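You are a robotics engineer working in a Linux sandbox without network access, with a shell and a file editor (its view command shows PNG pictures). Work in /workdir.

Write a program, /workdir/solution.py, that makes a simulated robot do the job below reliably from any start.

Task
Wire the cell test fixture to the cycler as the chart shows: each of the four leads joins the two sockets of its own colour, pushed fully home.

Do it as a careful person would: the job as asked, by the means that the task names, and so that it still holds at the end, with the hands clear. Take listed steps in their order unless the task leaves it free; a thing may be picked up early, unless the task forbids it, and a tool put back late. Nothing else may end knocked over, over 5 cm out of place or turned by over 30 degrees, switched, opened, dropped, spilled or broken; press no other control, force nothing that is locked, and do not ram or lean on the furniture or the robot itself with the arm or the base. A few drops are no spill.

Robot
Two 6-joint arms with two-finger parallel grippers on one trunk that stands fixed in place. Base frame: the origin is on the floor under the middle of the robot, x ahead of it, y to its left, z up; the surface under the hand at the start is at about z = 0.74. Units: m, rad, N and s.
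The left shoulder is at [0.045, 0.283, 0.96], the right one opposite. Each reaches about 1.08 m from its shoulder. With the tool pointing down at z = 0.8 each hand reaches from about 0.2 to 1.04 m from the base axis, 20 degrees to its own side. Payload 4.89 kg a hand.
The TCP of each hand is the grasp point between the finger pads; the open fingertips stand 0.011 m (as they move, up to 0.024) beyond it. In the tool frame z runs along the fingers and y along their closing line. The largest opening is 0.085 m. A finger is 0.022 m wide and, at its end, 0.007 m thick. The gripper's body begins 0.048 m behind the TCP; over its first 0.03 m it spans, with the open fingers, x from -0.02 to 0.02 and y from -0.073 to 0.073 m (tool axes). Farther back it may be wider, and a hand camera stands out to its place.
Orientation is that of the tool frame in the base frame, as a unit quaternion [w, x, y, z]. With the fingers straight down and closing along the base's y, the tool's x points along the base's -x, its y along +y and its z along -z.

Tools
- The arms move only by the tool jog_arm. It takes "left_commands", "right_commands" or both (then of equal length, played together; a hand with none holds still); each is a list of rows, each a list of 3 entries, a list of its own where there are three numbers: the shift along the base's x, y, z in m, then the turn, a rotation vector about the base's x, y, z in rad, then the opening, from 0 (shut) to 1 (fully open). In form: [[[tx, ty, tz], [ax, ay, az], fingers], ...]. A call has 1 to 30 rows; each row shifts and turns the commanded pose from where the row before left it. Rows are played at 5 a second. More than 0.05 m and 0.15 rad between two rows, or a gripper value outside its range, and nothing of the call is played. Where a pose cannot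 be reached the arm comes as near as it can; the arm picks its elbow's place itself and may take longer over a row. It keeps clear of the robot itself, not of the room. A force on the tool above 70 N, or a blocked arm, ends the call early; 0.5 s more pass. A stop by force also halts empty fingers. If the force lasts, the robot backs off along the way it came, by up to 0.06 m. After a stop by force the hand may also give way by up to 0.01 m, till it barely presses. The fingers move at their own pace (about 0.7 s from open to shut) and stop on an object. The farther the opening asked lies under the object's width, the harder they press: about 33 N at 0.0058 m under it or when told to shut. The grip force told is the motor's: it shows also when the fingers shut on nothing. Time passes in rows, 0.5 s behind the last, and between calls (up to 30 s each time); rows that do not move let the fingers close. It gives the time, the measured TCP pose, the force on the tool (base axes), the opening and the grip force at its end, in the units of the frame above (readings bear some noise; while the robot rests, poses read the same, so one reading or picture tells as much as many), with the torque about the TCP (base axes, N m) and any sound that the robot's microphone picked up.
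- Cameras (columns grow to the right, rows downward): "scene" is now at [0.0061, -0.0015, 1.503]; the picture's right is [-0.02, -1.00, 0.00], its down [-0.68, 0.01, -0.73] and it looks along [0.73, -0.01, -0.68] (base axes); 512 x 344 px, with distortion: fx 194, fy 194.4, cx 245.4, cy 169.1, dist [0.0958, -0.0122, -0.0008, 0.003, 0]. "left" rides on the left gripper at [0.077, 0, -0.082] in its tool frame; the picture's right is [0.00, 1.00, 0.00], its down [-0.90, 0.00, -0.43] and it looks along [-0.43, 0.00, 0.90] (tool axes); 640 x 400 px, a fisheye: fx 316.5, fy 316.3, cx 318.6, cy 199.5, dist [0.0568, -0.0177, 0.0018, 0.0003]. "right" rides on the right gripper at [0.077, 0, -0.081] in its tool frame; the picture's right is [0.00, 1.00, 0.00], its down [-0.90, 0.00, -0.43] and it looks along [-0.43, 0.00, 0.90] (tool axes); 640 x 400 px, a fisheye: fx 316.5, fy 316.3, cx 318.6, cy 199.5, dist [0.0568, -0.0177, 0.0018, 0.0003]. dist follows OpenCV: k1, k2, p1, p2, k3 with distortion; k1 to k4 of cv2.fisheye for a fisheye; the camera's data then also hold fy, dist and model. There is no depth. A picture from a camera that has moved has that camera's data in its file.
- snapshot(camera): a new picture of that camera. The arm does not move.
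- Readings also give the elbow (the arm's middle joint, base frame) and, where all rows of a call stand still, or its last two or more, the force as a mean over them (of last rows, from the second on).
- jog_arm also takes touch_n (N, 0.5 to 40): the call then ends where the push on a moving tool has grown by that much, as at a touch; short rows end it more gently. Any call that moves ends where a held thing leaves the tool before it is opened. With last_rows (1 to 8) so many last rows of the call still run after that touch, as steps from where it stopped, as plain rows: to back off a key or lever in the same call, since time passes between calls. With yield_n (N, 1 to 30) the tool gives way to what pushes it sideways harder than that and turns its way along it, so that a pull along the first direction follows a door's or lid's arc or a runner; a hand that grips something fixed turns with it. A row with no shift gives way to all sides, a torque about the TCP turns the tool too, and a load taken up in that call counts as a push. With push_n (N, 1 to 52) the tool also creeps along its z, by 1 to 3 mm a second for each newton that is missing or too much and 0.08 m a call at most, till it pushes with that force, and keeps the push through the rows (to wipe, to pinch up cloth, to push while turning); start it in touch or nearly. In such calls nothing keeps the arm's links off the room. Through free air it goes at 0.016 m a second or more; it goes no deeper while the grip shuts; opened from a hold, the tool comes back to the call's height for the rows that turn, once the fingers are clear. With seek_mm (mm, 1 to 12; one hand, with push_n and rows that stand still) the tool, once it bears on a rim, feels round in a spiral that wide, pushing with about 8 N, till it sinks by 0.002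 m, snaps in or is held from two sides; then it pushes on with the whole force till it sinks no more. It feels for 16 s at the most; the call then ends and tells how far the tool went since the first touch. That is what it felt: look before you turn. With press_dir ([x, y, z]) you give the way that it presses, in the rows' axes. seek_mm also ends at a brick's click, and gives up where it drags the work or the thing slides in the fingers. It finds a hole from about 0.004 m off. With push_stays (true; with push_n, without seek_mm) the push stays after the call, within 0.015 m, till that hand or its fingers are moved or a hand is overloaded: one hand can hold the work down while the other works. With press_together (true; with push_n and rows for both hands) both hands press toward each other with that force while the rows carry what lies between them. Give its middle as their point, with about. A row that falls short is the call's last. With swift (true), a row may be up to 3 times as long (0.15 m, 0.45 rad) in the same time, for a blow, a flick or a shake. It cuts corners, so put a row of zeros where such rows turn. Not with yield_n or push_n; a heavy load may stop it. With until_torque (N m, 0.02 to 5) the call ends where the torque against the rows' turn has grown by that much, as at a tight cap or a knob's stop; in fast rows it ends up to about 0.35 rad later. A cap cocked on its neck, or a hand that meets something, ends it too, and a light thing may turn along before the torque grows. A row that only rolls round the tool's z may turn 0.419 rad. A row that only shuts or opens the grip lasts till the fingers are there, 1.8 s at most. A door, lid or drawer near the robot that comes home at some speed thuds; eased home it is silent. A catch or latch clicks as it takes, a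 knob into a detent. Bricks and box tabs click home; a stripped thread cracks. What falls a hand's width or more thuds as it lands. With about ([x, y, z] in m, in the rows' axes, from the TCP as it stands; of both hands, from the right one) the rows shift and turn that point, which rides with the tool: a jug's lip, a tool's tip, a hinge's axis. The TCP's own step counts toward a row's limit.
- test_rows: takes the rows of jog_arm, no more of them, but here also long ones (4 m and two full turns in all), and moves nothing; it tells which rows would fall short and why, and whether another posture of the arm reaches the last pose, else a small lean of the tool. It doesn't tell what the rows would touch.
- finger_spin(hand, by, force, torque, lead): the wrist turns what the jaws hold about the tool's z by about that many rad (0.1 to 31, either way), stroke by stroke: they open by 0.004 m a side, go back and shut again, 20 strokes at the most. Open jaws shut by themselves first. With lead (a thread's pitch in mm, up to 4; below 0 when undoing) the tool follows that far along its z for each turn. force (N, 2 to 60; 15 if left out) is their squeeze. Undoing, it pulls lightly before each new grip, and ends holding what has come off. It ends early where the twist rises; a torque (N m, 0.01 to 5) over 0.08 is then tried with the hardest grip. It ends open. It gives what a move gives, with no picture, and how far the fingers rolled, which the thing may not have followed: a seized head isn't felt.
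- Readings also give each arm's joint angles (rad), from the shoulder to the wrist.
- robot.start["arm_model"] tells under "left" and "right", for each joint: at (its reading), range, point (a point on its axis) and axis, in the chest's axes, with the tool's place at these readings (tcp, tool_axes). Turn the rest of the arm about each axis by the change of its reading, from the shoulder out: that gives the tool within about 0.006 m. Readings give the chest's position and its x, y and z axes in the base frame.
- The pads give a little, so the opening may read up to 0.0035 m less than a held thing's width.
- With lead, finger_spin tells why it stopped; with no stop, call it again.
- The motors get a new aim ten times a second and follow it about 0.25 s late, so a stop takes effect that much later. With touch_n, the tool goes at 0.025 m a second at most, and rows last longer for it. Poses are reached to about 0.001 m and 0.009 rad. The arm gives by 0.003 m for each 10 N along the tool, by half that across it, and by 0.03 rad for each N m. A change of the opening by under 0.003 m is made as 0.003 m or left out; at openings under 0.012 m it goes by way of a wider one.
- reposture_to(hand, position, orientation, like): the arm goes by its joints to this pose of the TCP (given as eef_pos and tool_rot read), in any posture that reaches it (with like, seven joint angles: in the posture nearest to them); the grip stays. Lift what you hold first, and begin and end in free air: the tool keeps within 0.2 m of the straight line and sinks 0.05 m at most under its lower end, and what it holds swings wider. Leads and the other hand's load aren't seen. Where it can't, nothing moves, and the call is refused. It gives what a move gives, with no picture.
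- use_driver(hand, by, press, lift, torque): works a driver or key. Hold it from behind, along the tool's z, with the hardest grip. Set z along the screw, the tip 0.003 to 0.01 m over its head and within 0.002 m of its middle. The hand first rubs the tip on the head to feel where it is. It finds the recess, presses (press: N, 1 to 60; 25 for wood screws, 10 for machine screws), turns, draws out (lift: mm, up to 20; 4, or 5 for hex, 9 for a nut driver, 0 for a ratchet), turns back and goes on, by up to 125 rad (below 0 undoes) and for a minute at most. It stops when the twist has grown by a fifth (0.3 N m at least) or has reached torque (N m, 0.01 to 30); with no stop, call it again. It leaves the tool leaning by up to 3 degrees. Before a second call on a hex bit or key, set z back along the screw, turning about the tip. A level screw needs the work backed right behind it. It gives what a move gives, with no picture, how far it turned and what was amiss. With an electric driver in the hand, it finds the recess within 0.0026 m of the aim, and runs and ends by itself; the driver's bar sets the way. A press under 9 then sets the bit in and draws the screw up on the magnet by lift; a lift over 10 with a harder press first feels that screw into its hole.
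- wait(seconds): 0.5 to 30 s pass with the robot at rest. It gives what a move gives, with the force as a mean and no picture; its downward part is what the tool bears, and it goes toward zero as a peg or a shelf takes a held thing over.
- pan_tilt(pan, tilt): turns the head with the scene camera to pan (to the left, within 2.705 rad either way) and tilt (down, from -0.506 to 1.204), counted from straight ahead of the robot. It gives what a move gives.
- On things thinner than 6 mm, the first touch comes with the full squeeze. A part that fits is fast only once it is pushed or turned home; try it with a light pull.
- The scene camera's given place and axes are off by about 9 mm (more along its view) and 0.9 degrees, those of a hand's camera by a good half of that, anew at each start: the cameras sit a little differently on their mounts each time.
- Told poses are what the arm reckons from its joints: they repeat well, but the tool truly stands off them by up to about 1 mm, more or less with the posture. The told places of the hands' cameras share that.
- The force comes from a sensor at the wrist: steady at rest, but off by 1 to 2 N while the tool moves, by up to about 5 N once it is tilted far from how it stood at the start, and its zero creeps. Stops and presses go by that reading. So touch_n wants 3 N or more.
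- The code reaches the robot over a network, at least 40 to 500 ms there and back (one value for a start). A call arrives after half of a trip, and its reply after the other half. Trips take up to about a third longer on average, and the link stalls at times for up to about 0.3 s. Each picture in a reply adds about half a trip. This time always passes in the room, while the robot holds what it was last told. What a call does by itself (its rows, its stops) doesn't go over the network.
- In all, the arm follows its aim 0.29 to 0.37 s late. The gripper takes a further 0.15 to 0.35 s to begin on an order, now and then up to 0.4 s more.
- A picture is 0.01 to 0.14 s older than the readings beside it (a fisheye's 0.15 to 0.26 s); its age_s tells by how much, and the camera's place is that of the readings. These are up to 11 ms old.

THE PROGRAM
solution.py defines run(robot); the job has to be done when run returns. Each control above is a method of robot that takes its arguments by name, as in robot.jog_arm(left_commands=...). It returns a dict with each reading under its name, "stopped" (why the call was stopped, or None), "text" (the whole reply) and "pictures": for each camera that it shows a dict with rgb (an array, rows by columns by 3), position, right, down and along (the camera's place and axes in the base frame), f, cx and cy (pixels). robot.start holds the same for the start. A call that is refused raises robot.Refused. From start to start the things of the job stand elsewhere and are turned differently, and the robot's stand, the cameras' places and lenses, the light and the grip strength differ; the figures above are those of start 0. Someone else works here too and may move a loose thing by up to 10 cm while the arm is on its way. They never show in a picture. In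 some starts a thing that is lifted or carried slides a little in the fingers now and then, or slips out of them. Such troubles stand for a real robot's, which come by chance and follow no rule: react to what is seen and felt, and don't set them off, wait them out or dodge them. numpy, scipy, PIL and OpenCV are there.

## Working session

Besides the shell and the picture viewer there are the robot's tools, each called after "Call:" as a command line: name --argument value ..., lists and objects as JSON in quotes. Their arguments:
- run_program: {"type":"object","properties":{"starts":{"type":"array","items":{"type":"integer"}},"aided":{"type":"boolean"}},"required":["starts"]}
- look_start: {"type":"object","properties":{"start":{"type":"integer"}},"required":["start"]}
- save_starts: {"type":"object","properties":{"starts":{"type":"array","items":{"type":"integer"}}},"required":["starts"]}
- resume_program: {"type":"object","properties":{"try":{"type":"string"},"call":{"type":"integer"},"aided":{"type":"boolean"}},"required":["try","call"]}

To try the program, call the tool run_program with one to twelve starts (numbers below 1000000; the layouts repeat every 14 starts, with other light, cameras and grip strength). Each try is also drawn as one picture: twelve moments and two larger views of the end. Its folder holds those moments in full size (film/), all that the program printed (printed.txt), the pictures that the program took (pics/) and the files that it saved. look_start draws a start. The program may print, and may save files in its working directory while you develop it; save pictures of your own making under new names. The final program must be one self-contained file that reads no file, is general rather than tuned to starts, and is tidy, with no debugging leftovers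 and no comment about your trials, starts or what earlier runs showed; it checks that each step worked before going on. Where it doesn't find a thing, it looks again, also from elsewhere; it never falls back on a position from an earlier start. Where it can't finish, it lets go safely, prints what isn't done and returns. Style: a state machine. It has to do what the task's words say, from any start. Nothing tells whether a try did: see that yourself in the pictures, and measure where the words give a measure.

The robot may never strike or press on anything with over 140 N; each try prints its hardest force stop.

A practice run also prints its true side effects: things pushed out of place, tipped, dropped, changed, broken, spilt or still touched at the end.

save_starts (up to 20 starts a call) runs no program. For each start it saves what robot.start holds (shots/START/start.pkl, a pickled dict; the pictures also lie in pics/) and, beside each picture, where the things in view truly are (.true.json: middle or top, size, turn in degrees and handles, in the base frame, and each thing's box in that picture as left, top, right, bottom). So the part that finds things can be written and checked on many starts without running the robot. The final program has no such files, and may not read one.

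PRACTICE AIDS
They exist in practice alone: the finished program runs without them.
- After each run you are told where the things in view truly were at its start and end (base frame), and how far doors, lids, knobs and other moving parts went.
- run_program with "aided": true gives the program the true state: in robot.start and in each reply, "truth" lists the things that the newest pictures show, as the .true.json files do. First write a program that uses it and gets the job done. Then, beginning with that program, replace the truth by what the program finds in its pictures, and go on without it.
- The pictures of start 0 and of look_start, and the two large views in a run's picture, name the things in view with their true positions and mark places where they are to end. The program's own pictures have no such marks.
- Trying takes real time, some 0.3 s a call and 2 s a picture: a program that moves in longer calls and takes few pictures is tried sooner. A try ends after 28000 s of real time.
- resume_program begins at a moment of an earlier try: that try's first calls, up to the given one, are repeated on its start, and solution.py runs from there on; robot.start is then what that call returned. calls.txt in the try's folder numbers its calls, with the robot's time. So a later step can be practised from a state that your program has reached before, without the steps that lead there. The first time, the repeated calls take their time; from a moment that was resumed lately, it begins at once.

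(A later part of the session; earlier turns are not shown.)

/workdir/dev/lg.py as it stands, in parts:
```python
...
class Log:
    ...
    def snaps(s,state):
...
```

```bash
cd /workdir; cat dev/p3_held.py dev/p4_motion.py
```

```text
# ---------------------------------------------------------------- the plug in the fingers

FINGER_TIP, FINGER_HALF, FINGER_END = 0.0243, 0.011, 0.007


def attitude(yaw, tilt, lean=0.0):
    """Tool axes with the fingers down, tilted so that they point toward yaw, and leant sideways."""
    return turn(yaw * UP) @ turn([lean, 0.0, 0.0]) @ turn([0.0, -tilt, 0.0]) @ np.diag([-1.0, 1.0, -1.0])


class Pose:
    def __init__(self, position, axes):
        self.position, self.axes = np.array(position, float), axes

    def shifted(self, shift):
        return Pose(self.position + shift, self.axes)

    def at_height(self, z):
        return Pose([self.position[0], self.position[1], z], self.axes)

    def place(self, points):
        return self.position + np.asarray(points) @ self.axes.T

    @property
    def yaw(self):
        return np.arctan2(-self.axes[1, 0], -self.axes[0, 0])


class Grip:
    """How a plug sits in the hand: its middle in tool axes, and the tool's tilt when the plug is level."""

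    def __init__(self, middle, tilt):
        self.middle, self.tilt = np.array(middle, float), tilt

    def plug_pose(self, tool):
        return Pose(tool.place(self.middle), tool.axes @ attitude(0.0, self.tilt).T)

    def tip(self, tool):
        return self.plug_pose(tool).place([PIN_TIP, 0.0, 0.0])

    def tool_pose(self, tip, yaw):
        """The tool's pose that holds the plug level, pointing toward yaw, with its tip at a place."""
        axes = attitude(yaw, self.tilt)
        return Pose(tip - PIN_TIP * heading(yaw) - axes @ self.middle, axes)

    @property
    def overhang(self):
        """How far the body's front stands out ahead of the fingers."""
        axis = attitude(0.0, self.tilt)[0]
        return self.middle @ axis + BODY_FRONT - np.array([-FINGER_HALF, 0.0, FINGER_TIP]) @ axis


def hull(pixels):
    return pixels[cv2.convexHull(pixels.astype(np.float32), returnPoints=False)[:, 0]]


def hull_edges(corners):
    """Start points, spans and outward normals of a convex outline."""
    spans = np.roll(corners, -1, axis=0) - corners
    normals = np.c_[spans[:, 1], -spans[:, 0]] / (np.linalg.norm(spans, axis=1)[:, None] + 1e-9)
    return corners, spans, normals * np.sign(((corners - corners.mean(0)) * normals).sum(1))[:, None]


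def outside(pixels, corners):
    """Signed distance of pixels from a convex outline."""
    starts, _, normals = hull_edges(corners)
    return ((pixels[:, None] - starts) * normals).sum(-1).max(1)


def finger_outlines(view, tool, gap):
    outlines = []
    for side in (-1, 1):
        corners = itertools.product((-FINGER_HALF, FINGER_HALF), (side * gap / 2, side * (gap / 2 + 0.03)), (FINGER_TIP, -0.03))
        outlines.append(hull(view.project(tool.place(list(corners)))))
    return outlines


def plug_edges(view, colour, plug, hidden):
    """Points of the picture on the edge of a plug, searched across the outline that its pose predicts."""
    body, relief = hull(view.project(plug.place(BODY))), hull(view.project(plug.place(RELIEF)))
    cord = hull(view.project(plug.place(np.vstack([section(RELIEF_END - 0.01, 0.0028), section(RELIEF_END, 0.0028)]))))
    pin = hull(view.project(plug.place(PIN)))
    pixels, normals = [], []
    for own, other in ((body, relief), (relief, body)):
        for start, span, normal in zip(*hull_edges(own)):
            count = max(1, int(np.linalg.norm(span)))
            points = start + (np.arange(count)[:, None] + 0.5) / count * span
            probes = points + 2.5 * normal
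            free = (outside(points, other) > 0.3) & np.all([outside(probes, part) > 0.8 for part in [other, cord, pin] + hidden], axis=0)
            pixels += list(points[free])
            normals += [normal] * int(free.sum())
    if not pixels:
        return np.zeros((0, 2))
    pixels, normals = np.array(pixels), np.array(normals)
    offsets = np.arange(-3.0, 3.01, 0.25)
    lines = (pixels[:, None] + offsets[:, None] * normals[:, None]).astype(np.float32)
    profiles = cv2.remap(view.rgb, lines, None, cv2.INTER_LINEAR)
    own_colour = cv2.remap(view.maps[colour], lines, None, cv2.INTER_LINEAR)
    inner, outer = profiles[:, :3].mean(1), profiles[:, -3:].mean(1)
    contrast = inner - outer
    share = ((profiles - outer[:, None]) * contrast[:, None]).sum(-1) / ((contrast ** 2).sum(-1)[:, None] + 1e-6)
    found = offsets[0] - 0.125 + 0.25 * np.clip(share, 0.0, 1.0).sum(1)
    good = (np.linalg.norm(contrast, axis=1) > 25) & (own_colour[:, :3].mean(1) > 0.5)
    return (pixels + found[:, None] * normals)[good]


def outline_misfit(view, plug, edges):
    parts = [hull(view.project(plug.place(part))) for part in (BODY, RELIEF)]
    return np.min([outside(edges, part) for part in parts], axis=0)


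class Window:
    """The part of a picture round a plug, for comparing guessed outlines with a colour map."""

    def __init__(self, view, colour, plug, hidden):
        self.view = view
        self.corner = np.maximum(np.round(view.project(plug.position)) - [40, 110], 0).astype(int)
        column, row = self.corner
        seen = view.maps[colour][row:row + 220, column:column + 81]
        self.weights = 2 * seen - 1
        for part in hidden:
            self.weights[cv2.dilate(outline(seen.shape, part - self.corner), np.ones((3, 3), np.uint8)) > 0] = 0

    def mask(self, plug):
        parts = [self.view.project(plug.place(part)) - self.corner for part in (BODY, RELIEF)]
        return outline(self.weights.shape, parts[0]) | outline(self.weights.shape, parts[1])

    def score(self, plug):
        """Coloured pixels inside the outline and other ones just outside it both count for the guess."""
        mask = self.mask(plug)
        rim = cv2.dilate(mask, np.ones((7, 7), np.uint8)) - mask
        return float((self.weights * mask).sum() + (np.minimum(-self.weights, 0) * rim).sum())

    def filling(self, plug):
        mask = self.mask(plug)
        return float((self.weights * mask).sum() / max(((self.weights != 0) * mask).sum(), 1))


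def fit_grip(view, colour, tool, gap, guess):
    """Measures how the plug sits in the fingers; None if no plug of that colour is seen there."""
    hidden = finger_outlines(view, tool, gap)
    window = Window(view, colour, guess.plug_pose(tool), hidden)
    sight = guess.middle - tool.axes.T @ (view.position - tool.position)
    sight = np.array([sight[0], 0.0, sight[2]]) / np.hypot(sight[0], sight[2])
    directions = np.array([[sight[2], 0.0, -sight[0]], [0.0, 1.0, 0.0], sight])

    def grip(x):
        return Grip(guess.middle + x[:3] @ directions, guess.tilt + x[3])

    trials = [np.array([shift, 0.0, 0.0, pitch]) for shift in np.arange(-0.012, 0.0121, 0.0005)
              for pitch in np.radians(np.arange(-30, 31, 3))]
    x = max(trials, key=lambda x: window.score(grip(x).plug_pose(tool)) - 150 * abs(x[3]))
    spread = np.array([0.01, 0.002, 0.0015, 0.1])
    for _ in range(4):
        edges = plug_edges(view, colour, grip(x).plug_pose(tool), hidden)
        if len(edges) < 20:
            return None
        x = least_squares(lambda x: np.r_[outline_misfit(view, grip(x).plug_pose(tool), edges) / 0.6, x / spread], x,
                          x_scale=spread, loss="soft_l1").x
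    if window.filling(grip(x).plug_pose(tool)) < 0.6:
        return None
    return grip(x)


def find_hole(view, panel, colour):
    """The middle of a socket's hole on its panel: a dark spot in a bright ring on the disc. None if not seen."""
    step, reach, size = 0.0002, 0.004, 0.006
    points, _, _ = plane_grid(panel.socket(colour), panel.across, UP, reach + size, step)
    patch = view.sample(view.rgb, points)
    _, a, b = plane_grid(np.zeros(3), panel.across, UP, size, step)
    radius = np.hypot(a, b)
    zones = [(radius > low) & (radius < high) for low, high in ((-1.0, 0.0017), (0.0024, 0.0034), (0.0043, size))]
    spot, ring, disc = [cv2.filter2D(patch, -1, (zone / zone.sum()).astype(np.float32)) for zone in zones]
    dull = {"red": 1, "yellow": 2, "blue": 0, "black": 1}[colour]
    score = ring[..., dull] - disc[..., dull] + ring.mean(-1) - spot.mean(-1)
    inner = slice(round(size / step), -round(size / step))
    _, best, _, (column, row) = cv2.minMaxLoc(score[inner, inner])
    return points[inner, inner][row, column] if best > 25 else None


def standing_out(view, panel, colour, hidden):
    """How far a plug in its socket stands out from home; None if no plug is seen there."""
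    def plug(x):
        middle = panel.socket(colour) - (BODY_FRONT + x[0]) * panel.inward + x[1] * panel.across
        return Pose(middle, turn(panel.yaw * UP))

    window = Window(view, colour, plug([0.0, 0.0]), hidden)
    x = max(([out, side] for out in np.arange(-0.003, 0.018, 0.0005) for side in np.arange(-0.002, 0.0021, 0.0005)),
            key=lambda x: window.score(plug(x)))
    if window.filling(plug(x)) < 0.6:
        return None
    for _ in range(3):
        behind = hull(view.project(panel.circle(panel.socket(colour), DISC_RADIUS)))
        edges = plug_edges(view, colour, plug(x), hidden + [behind])
        if len(edges) < 15:
            break
        x = least_squares(lambda x: outline_misfit(view, plug(x), edges) / 0.6, x, x_scale=0.001, loss="soft_l1").x
    return x[0]


# ---------------------------------------------------------------- the arms

MAX_GAP = 0.085
WIDE, AJAR, SHUT = MAX_GAP, 0.028, 0.0
CAMERA_AT, CAMERA_ALONG = np.array([0.077, 0.0, -0.082]), np.array([-0.43, 0.0, 0.903])

# The hand with its fingers ajar, as slices in tool axes: (z, x from, x to, half width in y).
HAND_SLICES = ((0.0243, -0.011, 0.011, 0.021), (0.017, -0.011, 0.011, 0.028), (0.002, -0.011, 0.011, 0.028),
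               (-0.012, -0.015, 0.015, 0.028), (-0.022, -0.016, 0.016, 0.047), (-0.035, -0.02, 0.02, 0.053),
               (-0.048, -0.02, 0.02, 0.06), (-0.063, -0.02, 0.02, 0.069), (-0.08, -0.02, 0.02, 0.069),
               (-0.095, -0.04, 0.04, 0.042), (-0.083, -0.058, -0.02, 0.02), (-0.082, 0.06, 0.09, 0.017),
               (-0.1, 0.04, 0.1, 0.017))
HAND_POINTS = np.array([[x, y, z] for z, first, last, half in HAND_SLICES
                        for x in np.linspace(first, last, 4) for y in np.linspace(-half, half, 9)])


def looking_at(target, yaw, tilt, distance):
    """The tool's pose that puts a target in the middle of the hand's picture."""
    axes = attitude(yaw, tilt)
    return Pose(target - axes @ (CAMERA_AT + distance * CAMERA_ALONG), axes)


class Arm:
    """One arm with its gripper and camera."""

    def __init__(self, robot, hand):
        self.robot, self.hand = robot, hand
        self.reading = robot.start
        self.opening = WIDE
        self.mount = np.zeros(6)
        self.parked = False
        model = robot.start["arm_model"][hand]
        points, axes = np.array(model["point"]), np.array(model["axis"])
        lateral = axes[1]
        self.base = points[0] + np.array(robot.start["chest position"])
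        self.offset = (points[6] - points[0]) @ lateral
        self.links = sum(np.linalg.norm(np.cross(points[b] - points[a], lateral)) for a, b in ((1, 3), (3, 4)))
        self.wrist, self.flange = abs((points[6] - points[5]) @ axes[5]), abs((model["tcp"] - points[5]) @ axes[6])

    @property
    def pose(self):
        w, x, y, z = self.reading[f"{self.hand}_tool_rot"]
        return Pose(self.reading[f"{self.hand}_eef_pos"], Rotation.from_quat([x, y, z, w]).as_matrix())

    @property
    def gap(self):
        return self.reading[f"{self.hand}_finger_gap"]

    @property
    def force(self):
        return np.array(self.reading[f"{self.hand}_force"])

    def spare_reach(self, pose):
        """How much farther the arm could stretch at a pose; negative if it is out of reach."""
        wrist = pose.position - self.flange * pose.axes[:, 2] - self.base
        swing = np.arctan2(wrist[1], wrist[0]) - np.arcsin(self.offset / np.hypot(wrist[0], wrist[1]))
        if abs(wrap(pose.yaw - swing)) > 2.8:
            return -1.0
        lateral = heading(swing + np.pi / 2)
        link = np.cross(pose.axes[:, 2], lateral)
        return self.links - np.linalg.norm(np.cross(wrist - self.wrist * link / np.linalg.norm(link), lateral))

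    def reaches(self, pose):
        return self.spare_reach(pose) > 0.012

    def jog(self, rows, **options):
        """Plays rows; whether they ran to their end."""
        self.parked = False
        for first in range(0, len(rows), 30):
            self.reading = self.robot.jog_arm(**{f"{self.hand}_commands": rows[first:first + 30]}, **options)
            if self.reading["stopped"]:
                return False
        return True

    def rows(self, shift=np.zeros(3), rotation=np.zeros(3), step=0.04):
        count = max(1, int(np.ceil(max(np.linalg.norm(shift) / step, np.linalg.norm(rotation) / 0.12))))
        return [[(shift / count).tolist(), (rotation / count).tolist(), self.opening / MAX_GAP]] * count

    def move(self, *poses, step=0.04, **options):
        """Goes straight from pose to pose and settles; whether it came to the last one."""
        rows, here = [], self.pose
        for pose in poses:
            legs = [pose]
            yaws = [wrap(end.yaw + 0.4 * SIDE[self.hand]) for end in (here, pose)]
            if abs(yaws[1] - yaws[0]) > 2.5:
                legs.insert(0, Pose((here.position + pose.position) / 2, turn((yaws[1] - yaws[0]) / 2 * UP) @ here.axes))
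            for leg in legs:
                rows += self.rows(leg.position - here.position, Rotation.from_matrix(leg.axes @ here.axes.T).as_rotvec(), step)
                here = leg
        return self.jog(rows + self.rows(), **options) and np.linalg.norm(self.pose.position - here.position) < 0.008

    def travel(self, pose, height):
        """Goes to a pose, crossing the bench no lower than a height."""
        here = self.pose
        way = [here.at_height(height)] if here.position[2] < height - 0.005 else []
        way += [pose.at_height(height)] if pose.position[2] < height - 0.005 else []
        return self.move(*way, pose)

    def set_fingers(self, opening):
        self.opening = opening
        self.jog(self.rows())

    def look(self):
        return View(self.robot.snapshot(camera=self.hand)["pictures"][self.hand], self.mount)


# ---------------------------------------------------------------- planning

GRIP_ALONG, GRIP_TILT = -0.0075, np.radians(11)
HOVER = 0.065


class Grasp:
    """A way to take a plug; it is direct if the plug can then go straight into a socket."""

    def __init__(self, plug, bench_z, along=GRIP_ALONG, twist=0.0, tilt=GRIP_TILT, lean=0.0):
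        self.plug, self.along, self.twist, self.tilt, self.lean = plug, along, twist, tilt, lean
        axes = attitude(plug.yaw + twist, tilt, lean)
        half = AJAR / 2 + FINGER_END
        drop = FINGER_HALF * abs(axes[2, 0]) + half * abs(axes[2, 1]) - FINGER_TIP * axes[2, 2]
        z = bench_z + drop + 0.001
        point = plug.point(along)
        self.pose = Pose(point + axes[:, 2] * (z - point[2]) / axes[2, 2], axes)
        self.direct = abs(twist) < 1.0 and lean == 0.0 and along == GRIP_ALONG
        self.cost = (0.0 if self.direct else 4.0) + 2.5 * abs(np.sin(twist)) + (abs(twist) > 1.0) \
            + 3.0 * abs(tilt - GRIP_TILT) + 6.0 * abs(lean) + 60.0 * abs(along - GRIP_ALONG)

    @property
    def grip(self):
        point = self.pose.axes.T @ (self.plug.point(self.along) - self.pose.position)
        return Grip(point - self.along * attitude(0.0, self.tilt)[0], self.tilt)


def clutter(view, plug, along):
    """The share of the mat that is covered where the fingers close on a plug."""
    points, a, b = plane_grid(plug.point(along) - 0.003 * UP, heading(plug.yaw), heading(plug.yaw + np.pi / 2), 0.021, 0.001)
    own = np.vstack([BODY, RELIEF]) @ turn(plug.yaw * UP).T + plug.middle
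    clear_of_plug = outside(view.project(points).reshape(-1, 2), hull(view.project(own))).reshape(a.shape) > 1.5
    zone = (abs(a) <= FINGER_HALF + 0.001) & (abs(b) > BODY_HALF + 0.002) & clear_of_plug
    return float((view.sample(view.maps["mat"], points)[zone] < 0.5).mean())


def plan_grasp(bench, arm, view, plug, others):
    """The cheapest grasp of a plug that this arm reaches and that keeps clear of everything, or None."""
    alongs = {along: clutter(view, plug, along) for along in (GRIP_ALONG, -0.019, 0.004, 0.013)}
    twists = np.radians([0, 10, -10, 20, -20, 30, -30])
    grasps = [Grasp(plug, bench.z, along, twist, tilt, lean) for along in alongs for twist in np.r_[twists, wrap(twists + np.pi)]
              for tilt in (GRIP_TILT, np.radians(6), np.radians(18)) for lean in np.radians([0, 8, -8, 16, -16])]
    for grasp in grasps:
        grasp.cost += 8.0 * ramp(alongs[grasp.along], 0.015, 0.08) + 10.0 * alongs[grasp.along]
    for grasp in sorted(grasps, key=lambda grasp: grasp.cost):
        if not (arm.reaches(grasp.pose) and arm.reaches(grasp.pose.shifted(HOVER * UP))):
            continue
        points = grasp.pose.place(HAND_POINTS)
        loose = [segment_gap(points, other.point(RELIEF_END), other.point(BODY_FRONT)).min() for other in others]
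        if bench.fixed_gap(points) > 0.004 and min(loose, default=1.0) > 0.008:
            return grasp
    return None


def plan_resting_place(bench, view, grasp, carrier, taker):
    """The tool's pose that lays a plug on free mat, where the taker can grasp it directly; None if there is none."""
    plug = grasp.plug
    free = np.maximum(view.maps["mat"], 0.7 * view.maps[plug.colour])
    middle = np.mean([panel.middle for panel in bench.panels.values()], axis=0)
    best, best_cost = None, np.inf
    for back, side in itertools.product(np.arange(0.09, 0.25, 0.015), np.arange(-0.24, 0.241, 0.02)):
        place = np.array([middle[0] - back, middle[1] + side, plug.middle[2]])
        for yaw in {plug.yaw + grasp.twist - np.pi * (abs(grasp.twist) > 1.0), *np.radians([-75, -40, 0, 40, 75])}:
            swing = wrap(yaw - plug.yaw - grasp.twist + np.pi * (abs(grasp.twist) > 1.0))
            cost = 10.0 * np.linalg.norm(place - plug.middle) + 0.4 * abs(swing)
            if cost > best_cost or np.linalg.norm(place - plug.middle) < 0.035:
                continue
            rotation = turn(swing * UP)
            pose = Pose(place + rotation @ (grasp.pose.position - plug.middle), rotation @ grasp.pose.axes)
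            again = Grasp(Plug(plug.colour, place, yaw, 1.0), bench.z).pose
            if min(carrier.spare_reach(pose), taker.spare_reach(again)) < 0.03:
                continue
            if min(bench.fixed_gap(end.place(HAND_POINTS)) for end in (pose, again)) < 0.015:
                continue
            points, _, _ = plane_grid(place, heading(yaw), heading(yaw + np.pi / 2), 0.034, 0.002)
            cost += 30.0 * (1.0 - view.sample(free, points).mean())
            if cost < best_cost:
                best, best_cost = pose, cost
    return best
```

```bash
cd /workdir; cat dev/p5_job.py dev/p9_dev.py dev/lg.py dev/build.sh
```

```text
# ---------------------------------------------------------------- the job

PIN_LENGTH = PIN_TIP - BODY_FRONT
STANDOFF = 0.025
HOME_FORCE = 28.0
MAX_PICKS = 45


class Job:
    """The state machine: each state is a method that returns the next one, or None at the end."""

    def __init__(self, robot):
        self.arms = {hand: Arm(robot, hand) for hand in HANDS}
        self.arm = self.arms["right"]
        self.bench = None
        self.overview = None
        self.grasp = self.grip = self.target = None
        self.picks = self.empty_looks = self.aims = self.reseats = self.inspections = 0
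        self.failures = []

    def run(self):
        state = self.survey
        while state:
            state = state()

    # -- helpers

    @property
    def colour(self):
        return self.grasp.plug.colour

    @property
    def panel(self):
        return self.bench.panels[self.target]

    def height(self, above):
        return (self.bench.z if self.bench else BENCH_Z) + above

    def travel(self, pose):
        return self.arm.travel(pose, self.height(0.135))

    def park(self, arm):
        if not arm.parked:
            arm.parked = arm.travel(Pose([0.47, 0.47 * SIDE[arm.hand], self.height(0.26)], attitude(0.0, 0.0)), self.height(0.135))

    def use(self, hand):
        """Gives the room over the bench to one arm."""
        for arm in self.arms.values():
            if arm.hand != hand:
                self.park(arm)
        self.arm = self.arms[hand]

    def fail(self, reason):
        """Notes a failed pick, so that the next choice prefers another plug or another way."""
        print(f"{self.colour} plug: {reason}")
        self.failures.append((self.arm.hand, self.grasp.plug))

    def holds_plug(self):
        return 0.011 < self.arm.gap < 0.0148

    def depth_in(self, hole):
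        """How deep the pin's tip is in the socket, by the arm's reading."""
        return (self.grip.tip(self.arm.pose) - hole) @ self.panel.inward

    # -- states

    def survey(self):
        """Each hand finds its panel, and calibrates its camera on the sockets."""
        panels = {}
        for hand in HANDS:
            self.use(hand)
            for side, back in ((0.15, 0.0), (0.25, 0.08), (0.05, 0.08), (0.15, -0.06)):
                self.travel(looking_at(np.array([0.87 - back, SIDE[hand] * side, self.height(SOCKET_HEIGHT)]), 0.0, np.radians(28), 0.42))
                rows = [panel for _, panel in find_panels(self.arm.look())]
                if len(rows) < 2:
                    continue
                panel = max(rows, key=lambda row: SIDE[hand] * row.middle[1])
                views = []
                for yaw, tilt, distance in ((0, 30, 0.32), (-40, 25, 0.23), (0, 8, 0.23), (0, 33, 0.21), (40, 25, 0.23)):
                    self.arm.move(looking_at(panel.middle, panel.yaw + np.radians(yaw), np.radians(tilt), distance))
                    views.append(self.arm.look())
                result = calibrate(views, panel)
                if result:
                    self.arm.mount, panels[hand] = result
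                    break
            else:
                print(f"The sockets on the {hand} were not found.")
                return self.finish
        self.bench = Bench(panels)
        return self.choose

    def choose(self):
        """Looks over the bench and picks the next plug, its socket and the hand that takes it."""
        if len(self.bench.seated) == 2 * len(COLOURS):
            return self.inspect
        if self.picks >= MAX_PICKS or self.empty_looks >= 6:
            return self.finish
        if self.empty_looks:
            self.use(HANDS[self.empty_looks % 2])
        middle = np.mean([panel.middle for panel in self.bench.panels.values()], axis=0)
        side = SIDE[self.arm.hand] * (0.05 + 0.09 * (self.empty_looks // 2))
        centre = np.array([middle[0] - 0.09, middle[1] + side, self.bench.z])
        self.arm.opening = WIDE if self.arm.pose.position[2] > self.height(0.1) else self.arm.opening
        self.travel(looking_at(centre, 0.0, np.radians(5), 0.38))
        if self.arm.opening != WIDE:
            self.arm.set_fingers(WIDE)
        view = self.overview = self.arm.look()
        plugs = [plug for colour in COLOURS if self.bench.open_sockets(colour)
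                 for plug in self.bench.find_plugs(view, colour, middle - [0.1, 0.0, 0.0], 0.48)]
        options = []
        for plug, arm in itertools.product(plugs, self.arms.values()):
            grasp = plan_grasp(self.bench, arm, view, plug, [other for other in plugs if other is not plug])
            if grasp is None:
                continue
            wanted = self.bench.open_sockets(plug.colour)
            target = arm.hand if arm.hand in wanted else wanted[0]
            relay = 4.0 if target != arm.hand and grasp.direct else 0.0
            tried = sum(hand == arm.hand and other.colour == plug.colour and np.linalg.norm(other.middle - plug.middle) < 0.02
                        for hand, other in self.failures)
            order = 60.0 * self.bench.depth(plug.middle) - 3.0 * (len(wanted) == 1) - 3.0 * arm.spare_reach(grasp.pose)
            options.append((grasp.cost + relay + 5.0 * tried + order, arm.hand, target, grasp))
        if not options:
            self.empty_looks += 1
            return self.choose
        self.empty_looks = 0
        self.picks += 1
        _, hand, self.target, self.grasp = min(options, key=lambda option: option[0])
        self.use(hand)
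        return self.approach

    def approach(self):
        """Hovers over the plug and corrects the grasp from close by, until plug and hand agree."""
        self.arm.opening = AJAR
        for attempt in range(4):
            hover = self.grasp.pose.shifted(HOVER * UP)
            if not (self.travel(hover) if attempt == 0 else self.arm.move(hover)):
                self.fail("its place was not reached")
                return self.choose
            view, old = self.arm.look(), self.grasp.plug
            plugs = [plug for colour in COLOURS if self.bench.open_sockets(colour)
                     for plug in self.bench.find_plugs(view, colour, old.middle, 0.07)]
            same = [plug for plug in plugs if plug.colour == old.colour and np.linalg.norm(plug.middle - old.middle) < 0.02]
            if not same:
                self.fail("it is not where it was seen")
                return self.choose
            grasp = plan_grasp(self.bench, self.arm, view, same[0], [plug for plug in plugs if plug is not same[0]])
            if grasp is None:
                self.fail("there is no room for the fingers")
                return self.choose
            swing = Rotation.from_matrix(grasp.pose.axes @ self.grasp.pose.axes.T).magnitude()
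            self.grasp = grasp
            if swing < 0.4:
                break
        return self.take

    def take(self):
        """Lowers the fingers to the bench beside the plug and shuts them."""
        arm, pose = self.arm, self.grasp.pose
        arm.move(pose.shifted(HOVER * UP), pose.shifted(0.02 * UP), step=0.02)
        arm.move(pose.shifted(-0.0035 * UP), step=0.003, touch_n=4)
        raised = arm.pose.position[2] - pose.position[2]
        if raised > 0.005 or np.linalg.norm((arm.pose.position - pose.position)[:2]) > 0.004:
            self.fail("the fingers met something above the bench")
            return self.choose
        arm.jog(arm.rows(0.0012 * UP))
        arm.set_fingers(SHUT)
        if not self.holds_plug():
            self.fail(f"the fingers shut to {1000 * arm.gap:.1f} mm")
            arm.set_fingers(AJAR)
            return self.choose
        self.grip, self.aims, self.reseats = self.grasp.grip, 0, 0
        self.grip.middle += arm.pose.axes.T @ ((pose.position[2] - arm.pose.position[2]) * UP)
        return self.carry if self.grasp.direct and self.target == arm.hand else self.relay

    def carry_to(self, pose):
        """Lifts the plug a little, keeps it off the panels and lowers it to a pose; stops if the lead pulls."""
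        cruise = self.height(0.095)
        lifted = self.arm.pose.at_height(cruise)
        back = max(0.0, 0.075 - self.bench.depth(lifted.position))
        way = [lifted] + ([lifted.shifted(-back * self.panel.inward)] if back > 0.005 else [])
        return self.arm.move(*way, pose.at_height(cruise), pose, touch_n=9)

    def relay(self):
        """Lays the plug where the hand that serves its socket can grasp it well."""
        pose = plan_resting_place(self.bench, self.overview, self.grasp, self.arm, self.arms[self.target])
        if pose is None:
            self.fail("there is no free place for it")
        elif not self.carry_to(pose.shifted(0.012 * UP)):
            print(f"{self.colour} plug: the carry ended early")
        return self.set_down

    def set_down(self):
        """Lowers whatever the fingers hold to the bench, and lets go."""
        arm = self.arm
        if arm.gap > 0.002:
            here = arm.pose
            if here.position[2] > self.height(0.045):
                here = here.shifted(-max(0.0, 0.085 - self.bench.depth(here.position)) * self.panel.inward)
                arm.move(here, touch_n=9)
            arm.move(here.at_height(self.height(0.02)), step=0.004, touch_n=4)
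        arm.set_fingers(AJAR)
        return self.choose

    def carry(self):
        """Brings the plug before its socket."""
        if self.carry_to(self.grip.tool_pose(self.panel.socket(self.colour) - STANDOFF * self.panel.inward, self.panel.yaw)) \
                and self.holds_plug():
            return self.aim
        self.fail("the carry ended early")
        return self.set_down

    def aim(self):
        """Measures the plug in the fingers and the hole in one picture, and lines them up."""
        arm, panel = self.arm, self.panel
        self.aims += 1
        view = arm.look()
        grip = fit_grip(view, self.colour, arm.pose, arm.gap, self.grip) if self.holds_plug() else None
        if grip is None or self.aims > 7:
            self.fail("it is not seen in the fingers" if grip is None else "it does not go in")
            return self.set_down
        if not np.radians(3) < grip.tilt < np.radians(28) or grip.overhang < 0.002 or grip.middle[2] > FINGER_TIP + 0.002:
            print(f"{self.colour} plug: it has slid in the fingers and is taken anew")
            return self.set_down
        self.grip = grip
        hole = find_hole(view, panel, self.colour)
        self.hole = panel.socket(self.colour) if hole is None else hole
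        pose = grip.tool_pose(self.hole - STANDOFF * panel.inward, panel.yaw)
        swing = Rotation.from_matrix(pose.axes @ arm.pose.axes.T).magnitude()
        if self.aims < 6 and (swing > 0.08 or np.linalg.norm(pose.position - arm.pose.position) > 0.005):
            arm.move(pose, touch_n=9)
            return self.aim
        return self.enter

    def enter(self):
        """Feeds the pin into the hole with a light push, feeling round for it if it meets the rim."""
        arm, panel = self.arm, self.panel
        near = self.grip.tool_pose(self.hole - 0.005 * panel.inward, panel.yaw)
        arm.move(near, step=0.008, touch_n=9)
        if np.linalg.norm(arm.pose.position - near.position) > 0.0005:
            arm.move(near, touch_n=9)
        arm.jog(arm.rows(0.013 * panel.inward, step=0.0015), touch_n=10)
        if self.depth_in(self.hole) < 0.003 and self.holds_plug():
            arm.jog(arm.rows() * 3, push_n=12, seek_mm=4, press_dir=panel.inward.tolist())
        if self.depth_in(self.hole) > 0.003 and self.holds_plug():
            return self.push
        print(f"{self.colour} plug: the pin missed the hole")
        arm.move(arm.pose.shifted(-STANDOFF * panel.inward), step=0.008)
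        return self.aim

    def push(self):
        """Pushes straight on until the plug stands against a firm force, then lets go."""
        arm, inward = self.arm, self.panel.inward
        for _ in range(3):
            before = self.depth_in(self.hole)
            left = max(0.0, PIN_LENGTH - before)
            firm = not arm.jog(arm.rows((left + 0.013) * inward, step=0.0012), touch_n=HOME_FORCE + arm.force @ inward)
            if not firm:
                arm.jog(arm.rows(0.0003 * (arm.force @ inward) * inward, step=0.003))
            if not firm or self.depth_in(self.hole) - before < 0.0006:
                break
        arm.set_fingers(AJAR)
        return self.check

    def check(self):
        """Looks at the released plug: home, standing out or fallen."""
        arm, panel = self.arm, self.panel
        above = Grasp(Plug(self.colour, panel.socket(self.colour) - BODY_FRONT * panel.inward, panel.yaw, 1.0), 0.0)
        arm.move(arm.pose.shifted(0.025 * UP - 0.004 * panel.inward), step=0.012)
        view = arm.look()
        out = standing_out(view, panel, self.colour, finger_outlines(view, arm.pose, arm.gap))
        if out is None:
            self.fail("it is not seen in its socket")
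            return self.choose
        print(f"{self.colour} plug is in the {self.target} panel, {1000 * out:.1f} mm from home")
        self.bench.seated.add((self.target, self.colour))
        return self.choose

    def inspect(self):
        return self.finish

    def finish(self):
        """Lets go, clears the bench of both hands and reports."""
        for arm in (self.arm, *self.arms.values()):
            if arm.opening == SHUT:
                arm.set_fingers(AJAR)
            self.park(arm)
        seated = self.bench.seated if self.bench else set()
        missing = [f"{colour} on the {hand}" for colour in COLOURS for hand in HANDS if (hand, colour) not in seated]
        print("Not done: " + ", ".join(missing) + "." if missing else "All four leads are plugged in.")


def run(robot):
    Job(robot).run()


# ---- dev layer
import pickle, time, traceback
class _Rec:
    def __init__(s,r): s._r=r; s.start=r.start; s.Refused=r.Refused; s.log=[('start',{},dict(r.start))]
    def __getattr__(s,n):
        f=getattr(s._r,n)
        def g(**k):
            r=f(**k); q=dict(r)
            q['pictures']={c:{**p,'rgb':cv2.imencode('.png',p['rgb'])[1].tobytes()} for c,p in r['pictures'].items()}
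            s.log.append((n,k,q))
            if n=='jog_arm':
                h='left' if 'left_commands' in k else 'right'
                o={a:(round(b,1) if not isinstance(b,list) else '') for a,b in k.items() if 'commands' not in a}
                extra=[l[:150] for l in r['text'].split('\n') if l.split(':')[0] not in r and not l.startswith('stopped')]
                if o or r['stopped'] or extra: print('    #%d %.0fs'%(len(s.log)-1,r['clock']),h[0],o,r[h+'_eef_pos'],r[h+'_force'],r[h+'_finger_gap'],(r['stopped'] or '')[:70],*extra)
            return r
        return g
def run(robot):
    rec=_Rec(robot); job=Job(rec); state=job.survey; np.set_printoptions(suppress=True,precision=1)
    try:
        while state:
            n=state.__name__; state=state(); info=''
            if n=='survey' and job.bench: info=[(p.middle*1000,round(np.degrees(p.yaw),2)) for p in job.bench.panels.values()]
            if n in('choose','approach') and job.grasp:
                g=job.grasp; info='%s %s->%s at %s yaw %.0f sc %.2f | along %.0f twist %.0f tilt %.0f lean %.0f cost %.1f'%(g.plug.colour,job.arm.hand,job.target,g.plug.middle[:2]*1000,np.degrees(g.plug.yaw),g.plug.score,g.along*1000,*np.degrees([g.twist,g.tilt,g.lean]),g.cost)
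            if n in('take','aim') and job.grip: info='grip %s tilt %.1f gap %.1f'%(job.grip.middle*1000,np.degrees(job.grip.tilt),job.arm.gap*1000)
            if n=='aim' and getattr(job,'hole',None) is not None: info+=' hole %s'%((job.hole-job.panel.socket(job.colour))*1000)
            if n in('enter','push'): info='depth %.1f'%(1000*job.depth_in(job.hole))
            print('  [%s #%d]'%(n,len(rec.log)-1),info)
    except Exception: traceback.print_exc(); print(traceback.format_exc())
    finally: pickle.dump(rec.log,open('log.pkl','wb'))
import pickle,re,sys,types
sys.path.insert(0,'/workdir/dev')
from sol import *
np.set_printoptions(suppress=True,precision=1,linewidth=170)
class Log:
    def __init__(s,name):
        s.name=name; s.log=pickle.load(open(f'/workdir/runs/{name}/log.pkl','rb')); s.text=open(f'/workdir/runs/{name}/printed.txt').read()
        s.mount={}; s.panels={}
        for h in HANDS:
            idx=[i for i,(n,k,r) in enumerate(s.log) if n=='snapshot' and k['camera']==h][:6]
            vs=[View(s.pic(i)) for i in idx]
            p=max([p for _,p in find_panels(vs[0])],key=lambda p:SIDE[h]*p.middle[1])
            s.mount[h],s.panels[h]=calibrate(vs[1:],p)
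        s.bench=Bench(s.panels)
    def hand(s,i): return s.log[i][1]['camera']
    def pic(s,i):
        p=dict(s.log[i][2]['pictures'][s.hand(i)]); p['rgb']=cv2.imdecode(np.frombuffer(p['rgb'],np.uint8),1); return p
    def view(s,i): return View(s.pic(i),s.mount[s.hand(i)])
    def reading(s,i):
        while 'clock' not in s.log[i][2]: i-=1
        return s.log[i][2]
    def tool(s,i,h=None):
        h=h or s.hand(i); r=s.reading(i); w,x,y,z=r[h+'_tool_rot']
        return Pose(r[h+'_eef_pos'],Rotation.from_quat([x,y,z,w]).as_matrix()),r[h+'_finger_gap']
    def snaps(s,state):
        "(snapshot index, colour, target, grip at take) for snapshots made in a state"
        out=[];prev=0;col=tg=grip=None
        for m in re.finditer(r'\[(\w+) #(\d+)\] ?(.*)',s.text):
            n,i,info=m.group(1),int(m.group(2)),m.group(3)
            if n=='choose' and info: col=info.split()[0]; tg=info.split()[1].split('>')[1]
            if n=='take' and info.startswith('grip'):
                g=re.match(r'grip \[(.*?)\] tilt ([-\d.]+)',info); grip=Grip(np.array(g.group(1).split(),float)/1000,np.radians(float(g.group(2))))
            if n==state: out+=[(j,col,tg,grip) for j in range(prev+1,i+1) if s.log[j][0]=='snapshot']
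            prev=i
        return out
def zoom(view,box,sc,polys=(),pts=(),label='',gamma=0.8):
    x0,y0,x1,y1=box; im=cv2.resize(np.clip(255*(view.rgb[y0:y1,x0:x1]/255)**gamma,0,255).astype(np.uint8),None,fx=sc,fy=sc,interpolation=cv2.INTER_CUBIC)
    T=lambda p:np.round(((np.array(p)-[x0,y0]+.5)*sc-.5)*16).astype(np.int32)
    for p,c in polys: cv2.polylines(im,[T(p)],True,c,1,cv2.LINE_AA,4)
    for p,c in pts:
        for q in T(p): cv2.circle(im,tuple(int(a) for a in q),16,c,-1,cv2.LINE_AA,4)
    cv2.putText(im,label,(2,12),0,0.42,(255,255,0),1); return im
def sheet(ims,cols,out='/workdir/view/a.png'):
    ims=list(ims)
    while len(ims)%cols: ims.append(ims[0]*0)
    cv2.imwrite(out,np.vstack([np.hstack(ims[i:i+cols]) for i in range(0,len(ims),cols)])[...,::-1])
#!/bin/bash
cd /workdir; cat dev/p[1-5]_*.py > dev/sol.py
if [ "$1" = final ]; then cp dev/sol.py solution.py; else cat dev/sol.py dev/p9_dev.py > solution.py; fi
python3 -c "import ast;ast.parse(open('solution.py').read())"
```

```bash
cd /workdir; cat dev/t7.py dev/t8.py; python3 - <<'E'
import sys; sys.path.insert(0,'dev')
from lg import *
L=Log('007_start0')
sn=L.snaps('aim'); print(len(sn)); 
for s in sn: print(s[:3])
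i=sn[0][0]
import json
print(json.dumps(L.log[i][2]['truth'],indent=0)[:3000])
print(L.log[i][2].keys())
print(L.log[i][2]['text'])
E
```

```text
from lg import *
L=Log('007_start0'); ims=[]
for i,col,tg,g in L.snaps('aim'):
    if i not in (36,58,76,91,112) and len(ims)<5: continue
    v=L.view(i); tool,gap=L.tool(i); f=fit_grip(v,col,tool,gap,g)
    print(i,col,g.middle*1000,f and (f.middle*1000,np.degrees(f.tilt).round(1)))
    hid=finger_outlines(v,tool,gap)
    polys=[(hull(v.project(g.plug_pose(tool).place(P))),(255,255,255)) for P in (BODY,RELIEF,PIN)]+[(h,(255,0,255)) for h in hid]
    pts=[(plug_edges(v,col,(f or g).plug_pose(tool),hid),(0,255,255))]
    u=int(v.project(tool.place(g.middle))[0])
    ims.append(zoom(v,(u-30,205,u+30,345),5,polys,pts,str(i)))
    if len(ims)==10: break
sheet(ims,5)
from lg import *
L=Log('007_start0')
for a,b,h,col in [(36,45,'right','black'),(58,65,'left','black'),(91,100,'right','yellow'),(420,428,'right','red')]:
    for i in range(a,b+1):
        n,k,r=L.log[i]
        if n=='snapshot':
            t=[(x['centre'],x['yaw'],x['tilt']) for x in r.get('truth',[]) if x['name']==col+' banana plug' and x['centre'][2]>.77]
            print(i,'snap',t)
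        else:
            T,_=L.tool(i,h); print(i,[a for a in k if 'comm' not in a],T.position*1000,'tilt %.1f yaw %.1f'%(np.degrees(np.arcsin(T.axes[0,2])),np.degrees(T.yaw)),r[h+'_force'],r[h+'_torque'])
print(L.log[41][2]['stopped']); print(L.log[95][2]['stopped'])
print([x for x in L.log[100][2]['truth']][:3] if 'truth' in L.log[100][2] else '')
27
(36, 'black', 'right')
(38, 'black', 'right')
(58, 'black', 'left')
(76, 'red', 'left')
(91, 'yellow', 'right')
(112, 'yellow', 'left')
(126, 'yellow', 'left')
(140, 'yellow', 'left')
(154, 'yellow', 'left')
(168, 'yellow', 'left')
(182, 'yellow', 'left')
(196, 'yellow', 'left')
(210, 'yellow', 'left')
(212, 'yellow', 'left')
(226, 'yellow', 'left')
(228, 'yellow', 'left')
(242, 'yellow', 'left')
(244, 'yellow', 'left')
(262, 'blue', 'left')
(264, 'blue', 'left')
(282, 'red', 'left')
(341, 'blue', 'right')
(343, 'blue', 'right')
(419, 'red', 'right')
(421, 'red', 'right')
(440, 'red', 'left')
(442, 'red', 'left')
[
{
"name": "blue test lead",
"centre": [
0.63,
0.27,
0.742
],
"corners": [
[
0.649,
0.401,
0.742
],
[
0.619,
0.401,
0.742
],
[
0.605,
0.124,
0.746
],
[
0.649,
0.123,
0.746
]
],
"top_z": 0.747
},
{
"name": "blue banana plug",
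"centre": [
0.605,
0.093,
0.746
],
"size": [
0.013,
0.013,
0.059
],
"yaw": 179.0,
"tilt": 90,
"foot_top_z": [
0.74,
0.753
]
},
{
"name": "blue banana plug",
"centre": [
0.649,
0.093,
0.746
],
"size": [
0.013,
0.013,
0.059
],
"yaw": 179.0,
"tilt": 90,
"foot_top_z": [
0.74,
0.753
]
},
{
"name": "red test lead",
"centre": [
0.769,
0.241,
0.743
],
"corners": [
[
0.78,
0.37,
0.742
],
[
0.713,
0.115,
0.746
],
[
0.748,
0.089,
0.746
],
[
0.815,
0.361,
0.742
]
],
"top_z": 0.746
},
{
"name": "red banana plug",
"centre": [
0.695,
0.091,
0.746
],
"size": [
0.013,
0.013,
0.059
],
"yaw": 143.0,
"tilt": 90,
"foot_top_z": [
0.74,
0.753
]
},
{
"name": "red banana plug",
"centre": [
0.73,
0.065,
0.746
],
"size": [
0.013,
0.013,
0.059
],
"yaw": 143.0,
"tilt": 90,
"foot_top_z": [
0.74,
0.753
]
},
{
"name": "yellow test lead",
"centre": [
0.673,
-0.219,
0.742
],
"corners": [
[
0.67,
-0.072,
0.746
],
[
0.627,
-0.077,
0.746
],
[
0.677,
-0.351,
0.742
],
[
0.708,
-0.347,
0.742
]
],
"top_z": 0.747
},
{
"name": "yellow banana plug",
"centre": [
0.622,
-0.047,
0.746
],
"size": [
0.013,
0.013,
0.059
],
"yaw": 10.0,
"tilt": 90,
"foot_top_z": [
0.74,
0.753
]
},
{
"name": "yellow banana plug",
"centre": [
0.666,
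-0.042,
0.746
],
"size": [
0.013,
0.013,
0.059
],
"yaw": 9.0,
"tilt": 90,
"foot_top_z": [
0.74,
0.753
]
},
{
"name": "black test lead",
"centre": [
0.657,
-0.306,
0.75
],
"corners": [
[
0.704,
-0.164,
0.747
],
[
0.588,
-0.413,
0.742
],
[
0.611,
-0.428,
0.742
],
[
0.762,
-0.231,
0.786
]
],
"top_z": 0.786
},
{
"name": "black banana plug",
"centre": [
0.715,
-0.135,
0.747
],
"size": [
0.013,
0.013,
0.059
],
"yaw": -21.0,
"tilt": 90,
"foot_top_z": [
0.74,
0.753
]
},
{
"name": "black banana plug",
"centre": [
0.793,
-0.231,
0.787
],
"size": [
0.013,
0.013,
0.059
],
"yaw": -90.0,
"tilt": 93,
"foot_top_z": [
0.779,
0.795
]
},
{
"name": "wiring chart",
"centre": [
1.143,
-0.184,
0.873
],
"size": [
0.42,
0.193,
0.265
],
"yaw": -86.0,
"tilt": 0,
"foot_top_z": [
0.74,
1.005
]
}
]
dict_keys(['stopped', 'text', 'taken', 'truth', 'pictures'])
taken
```

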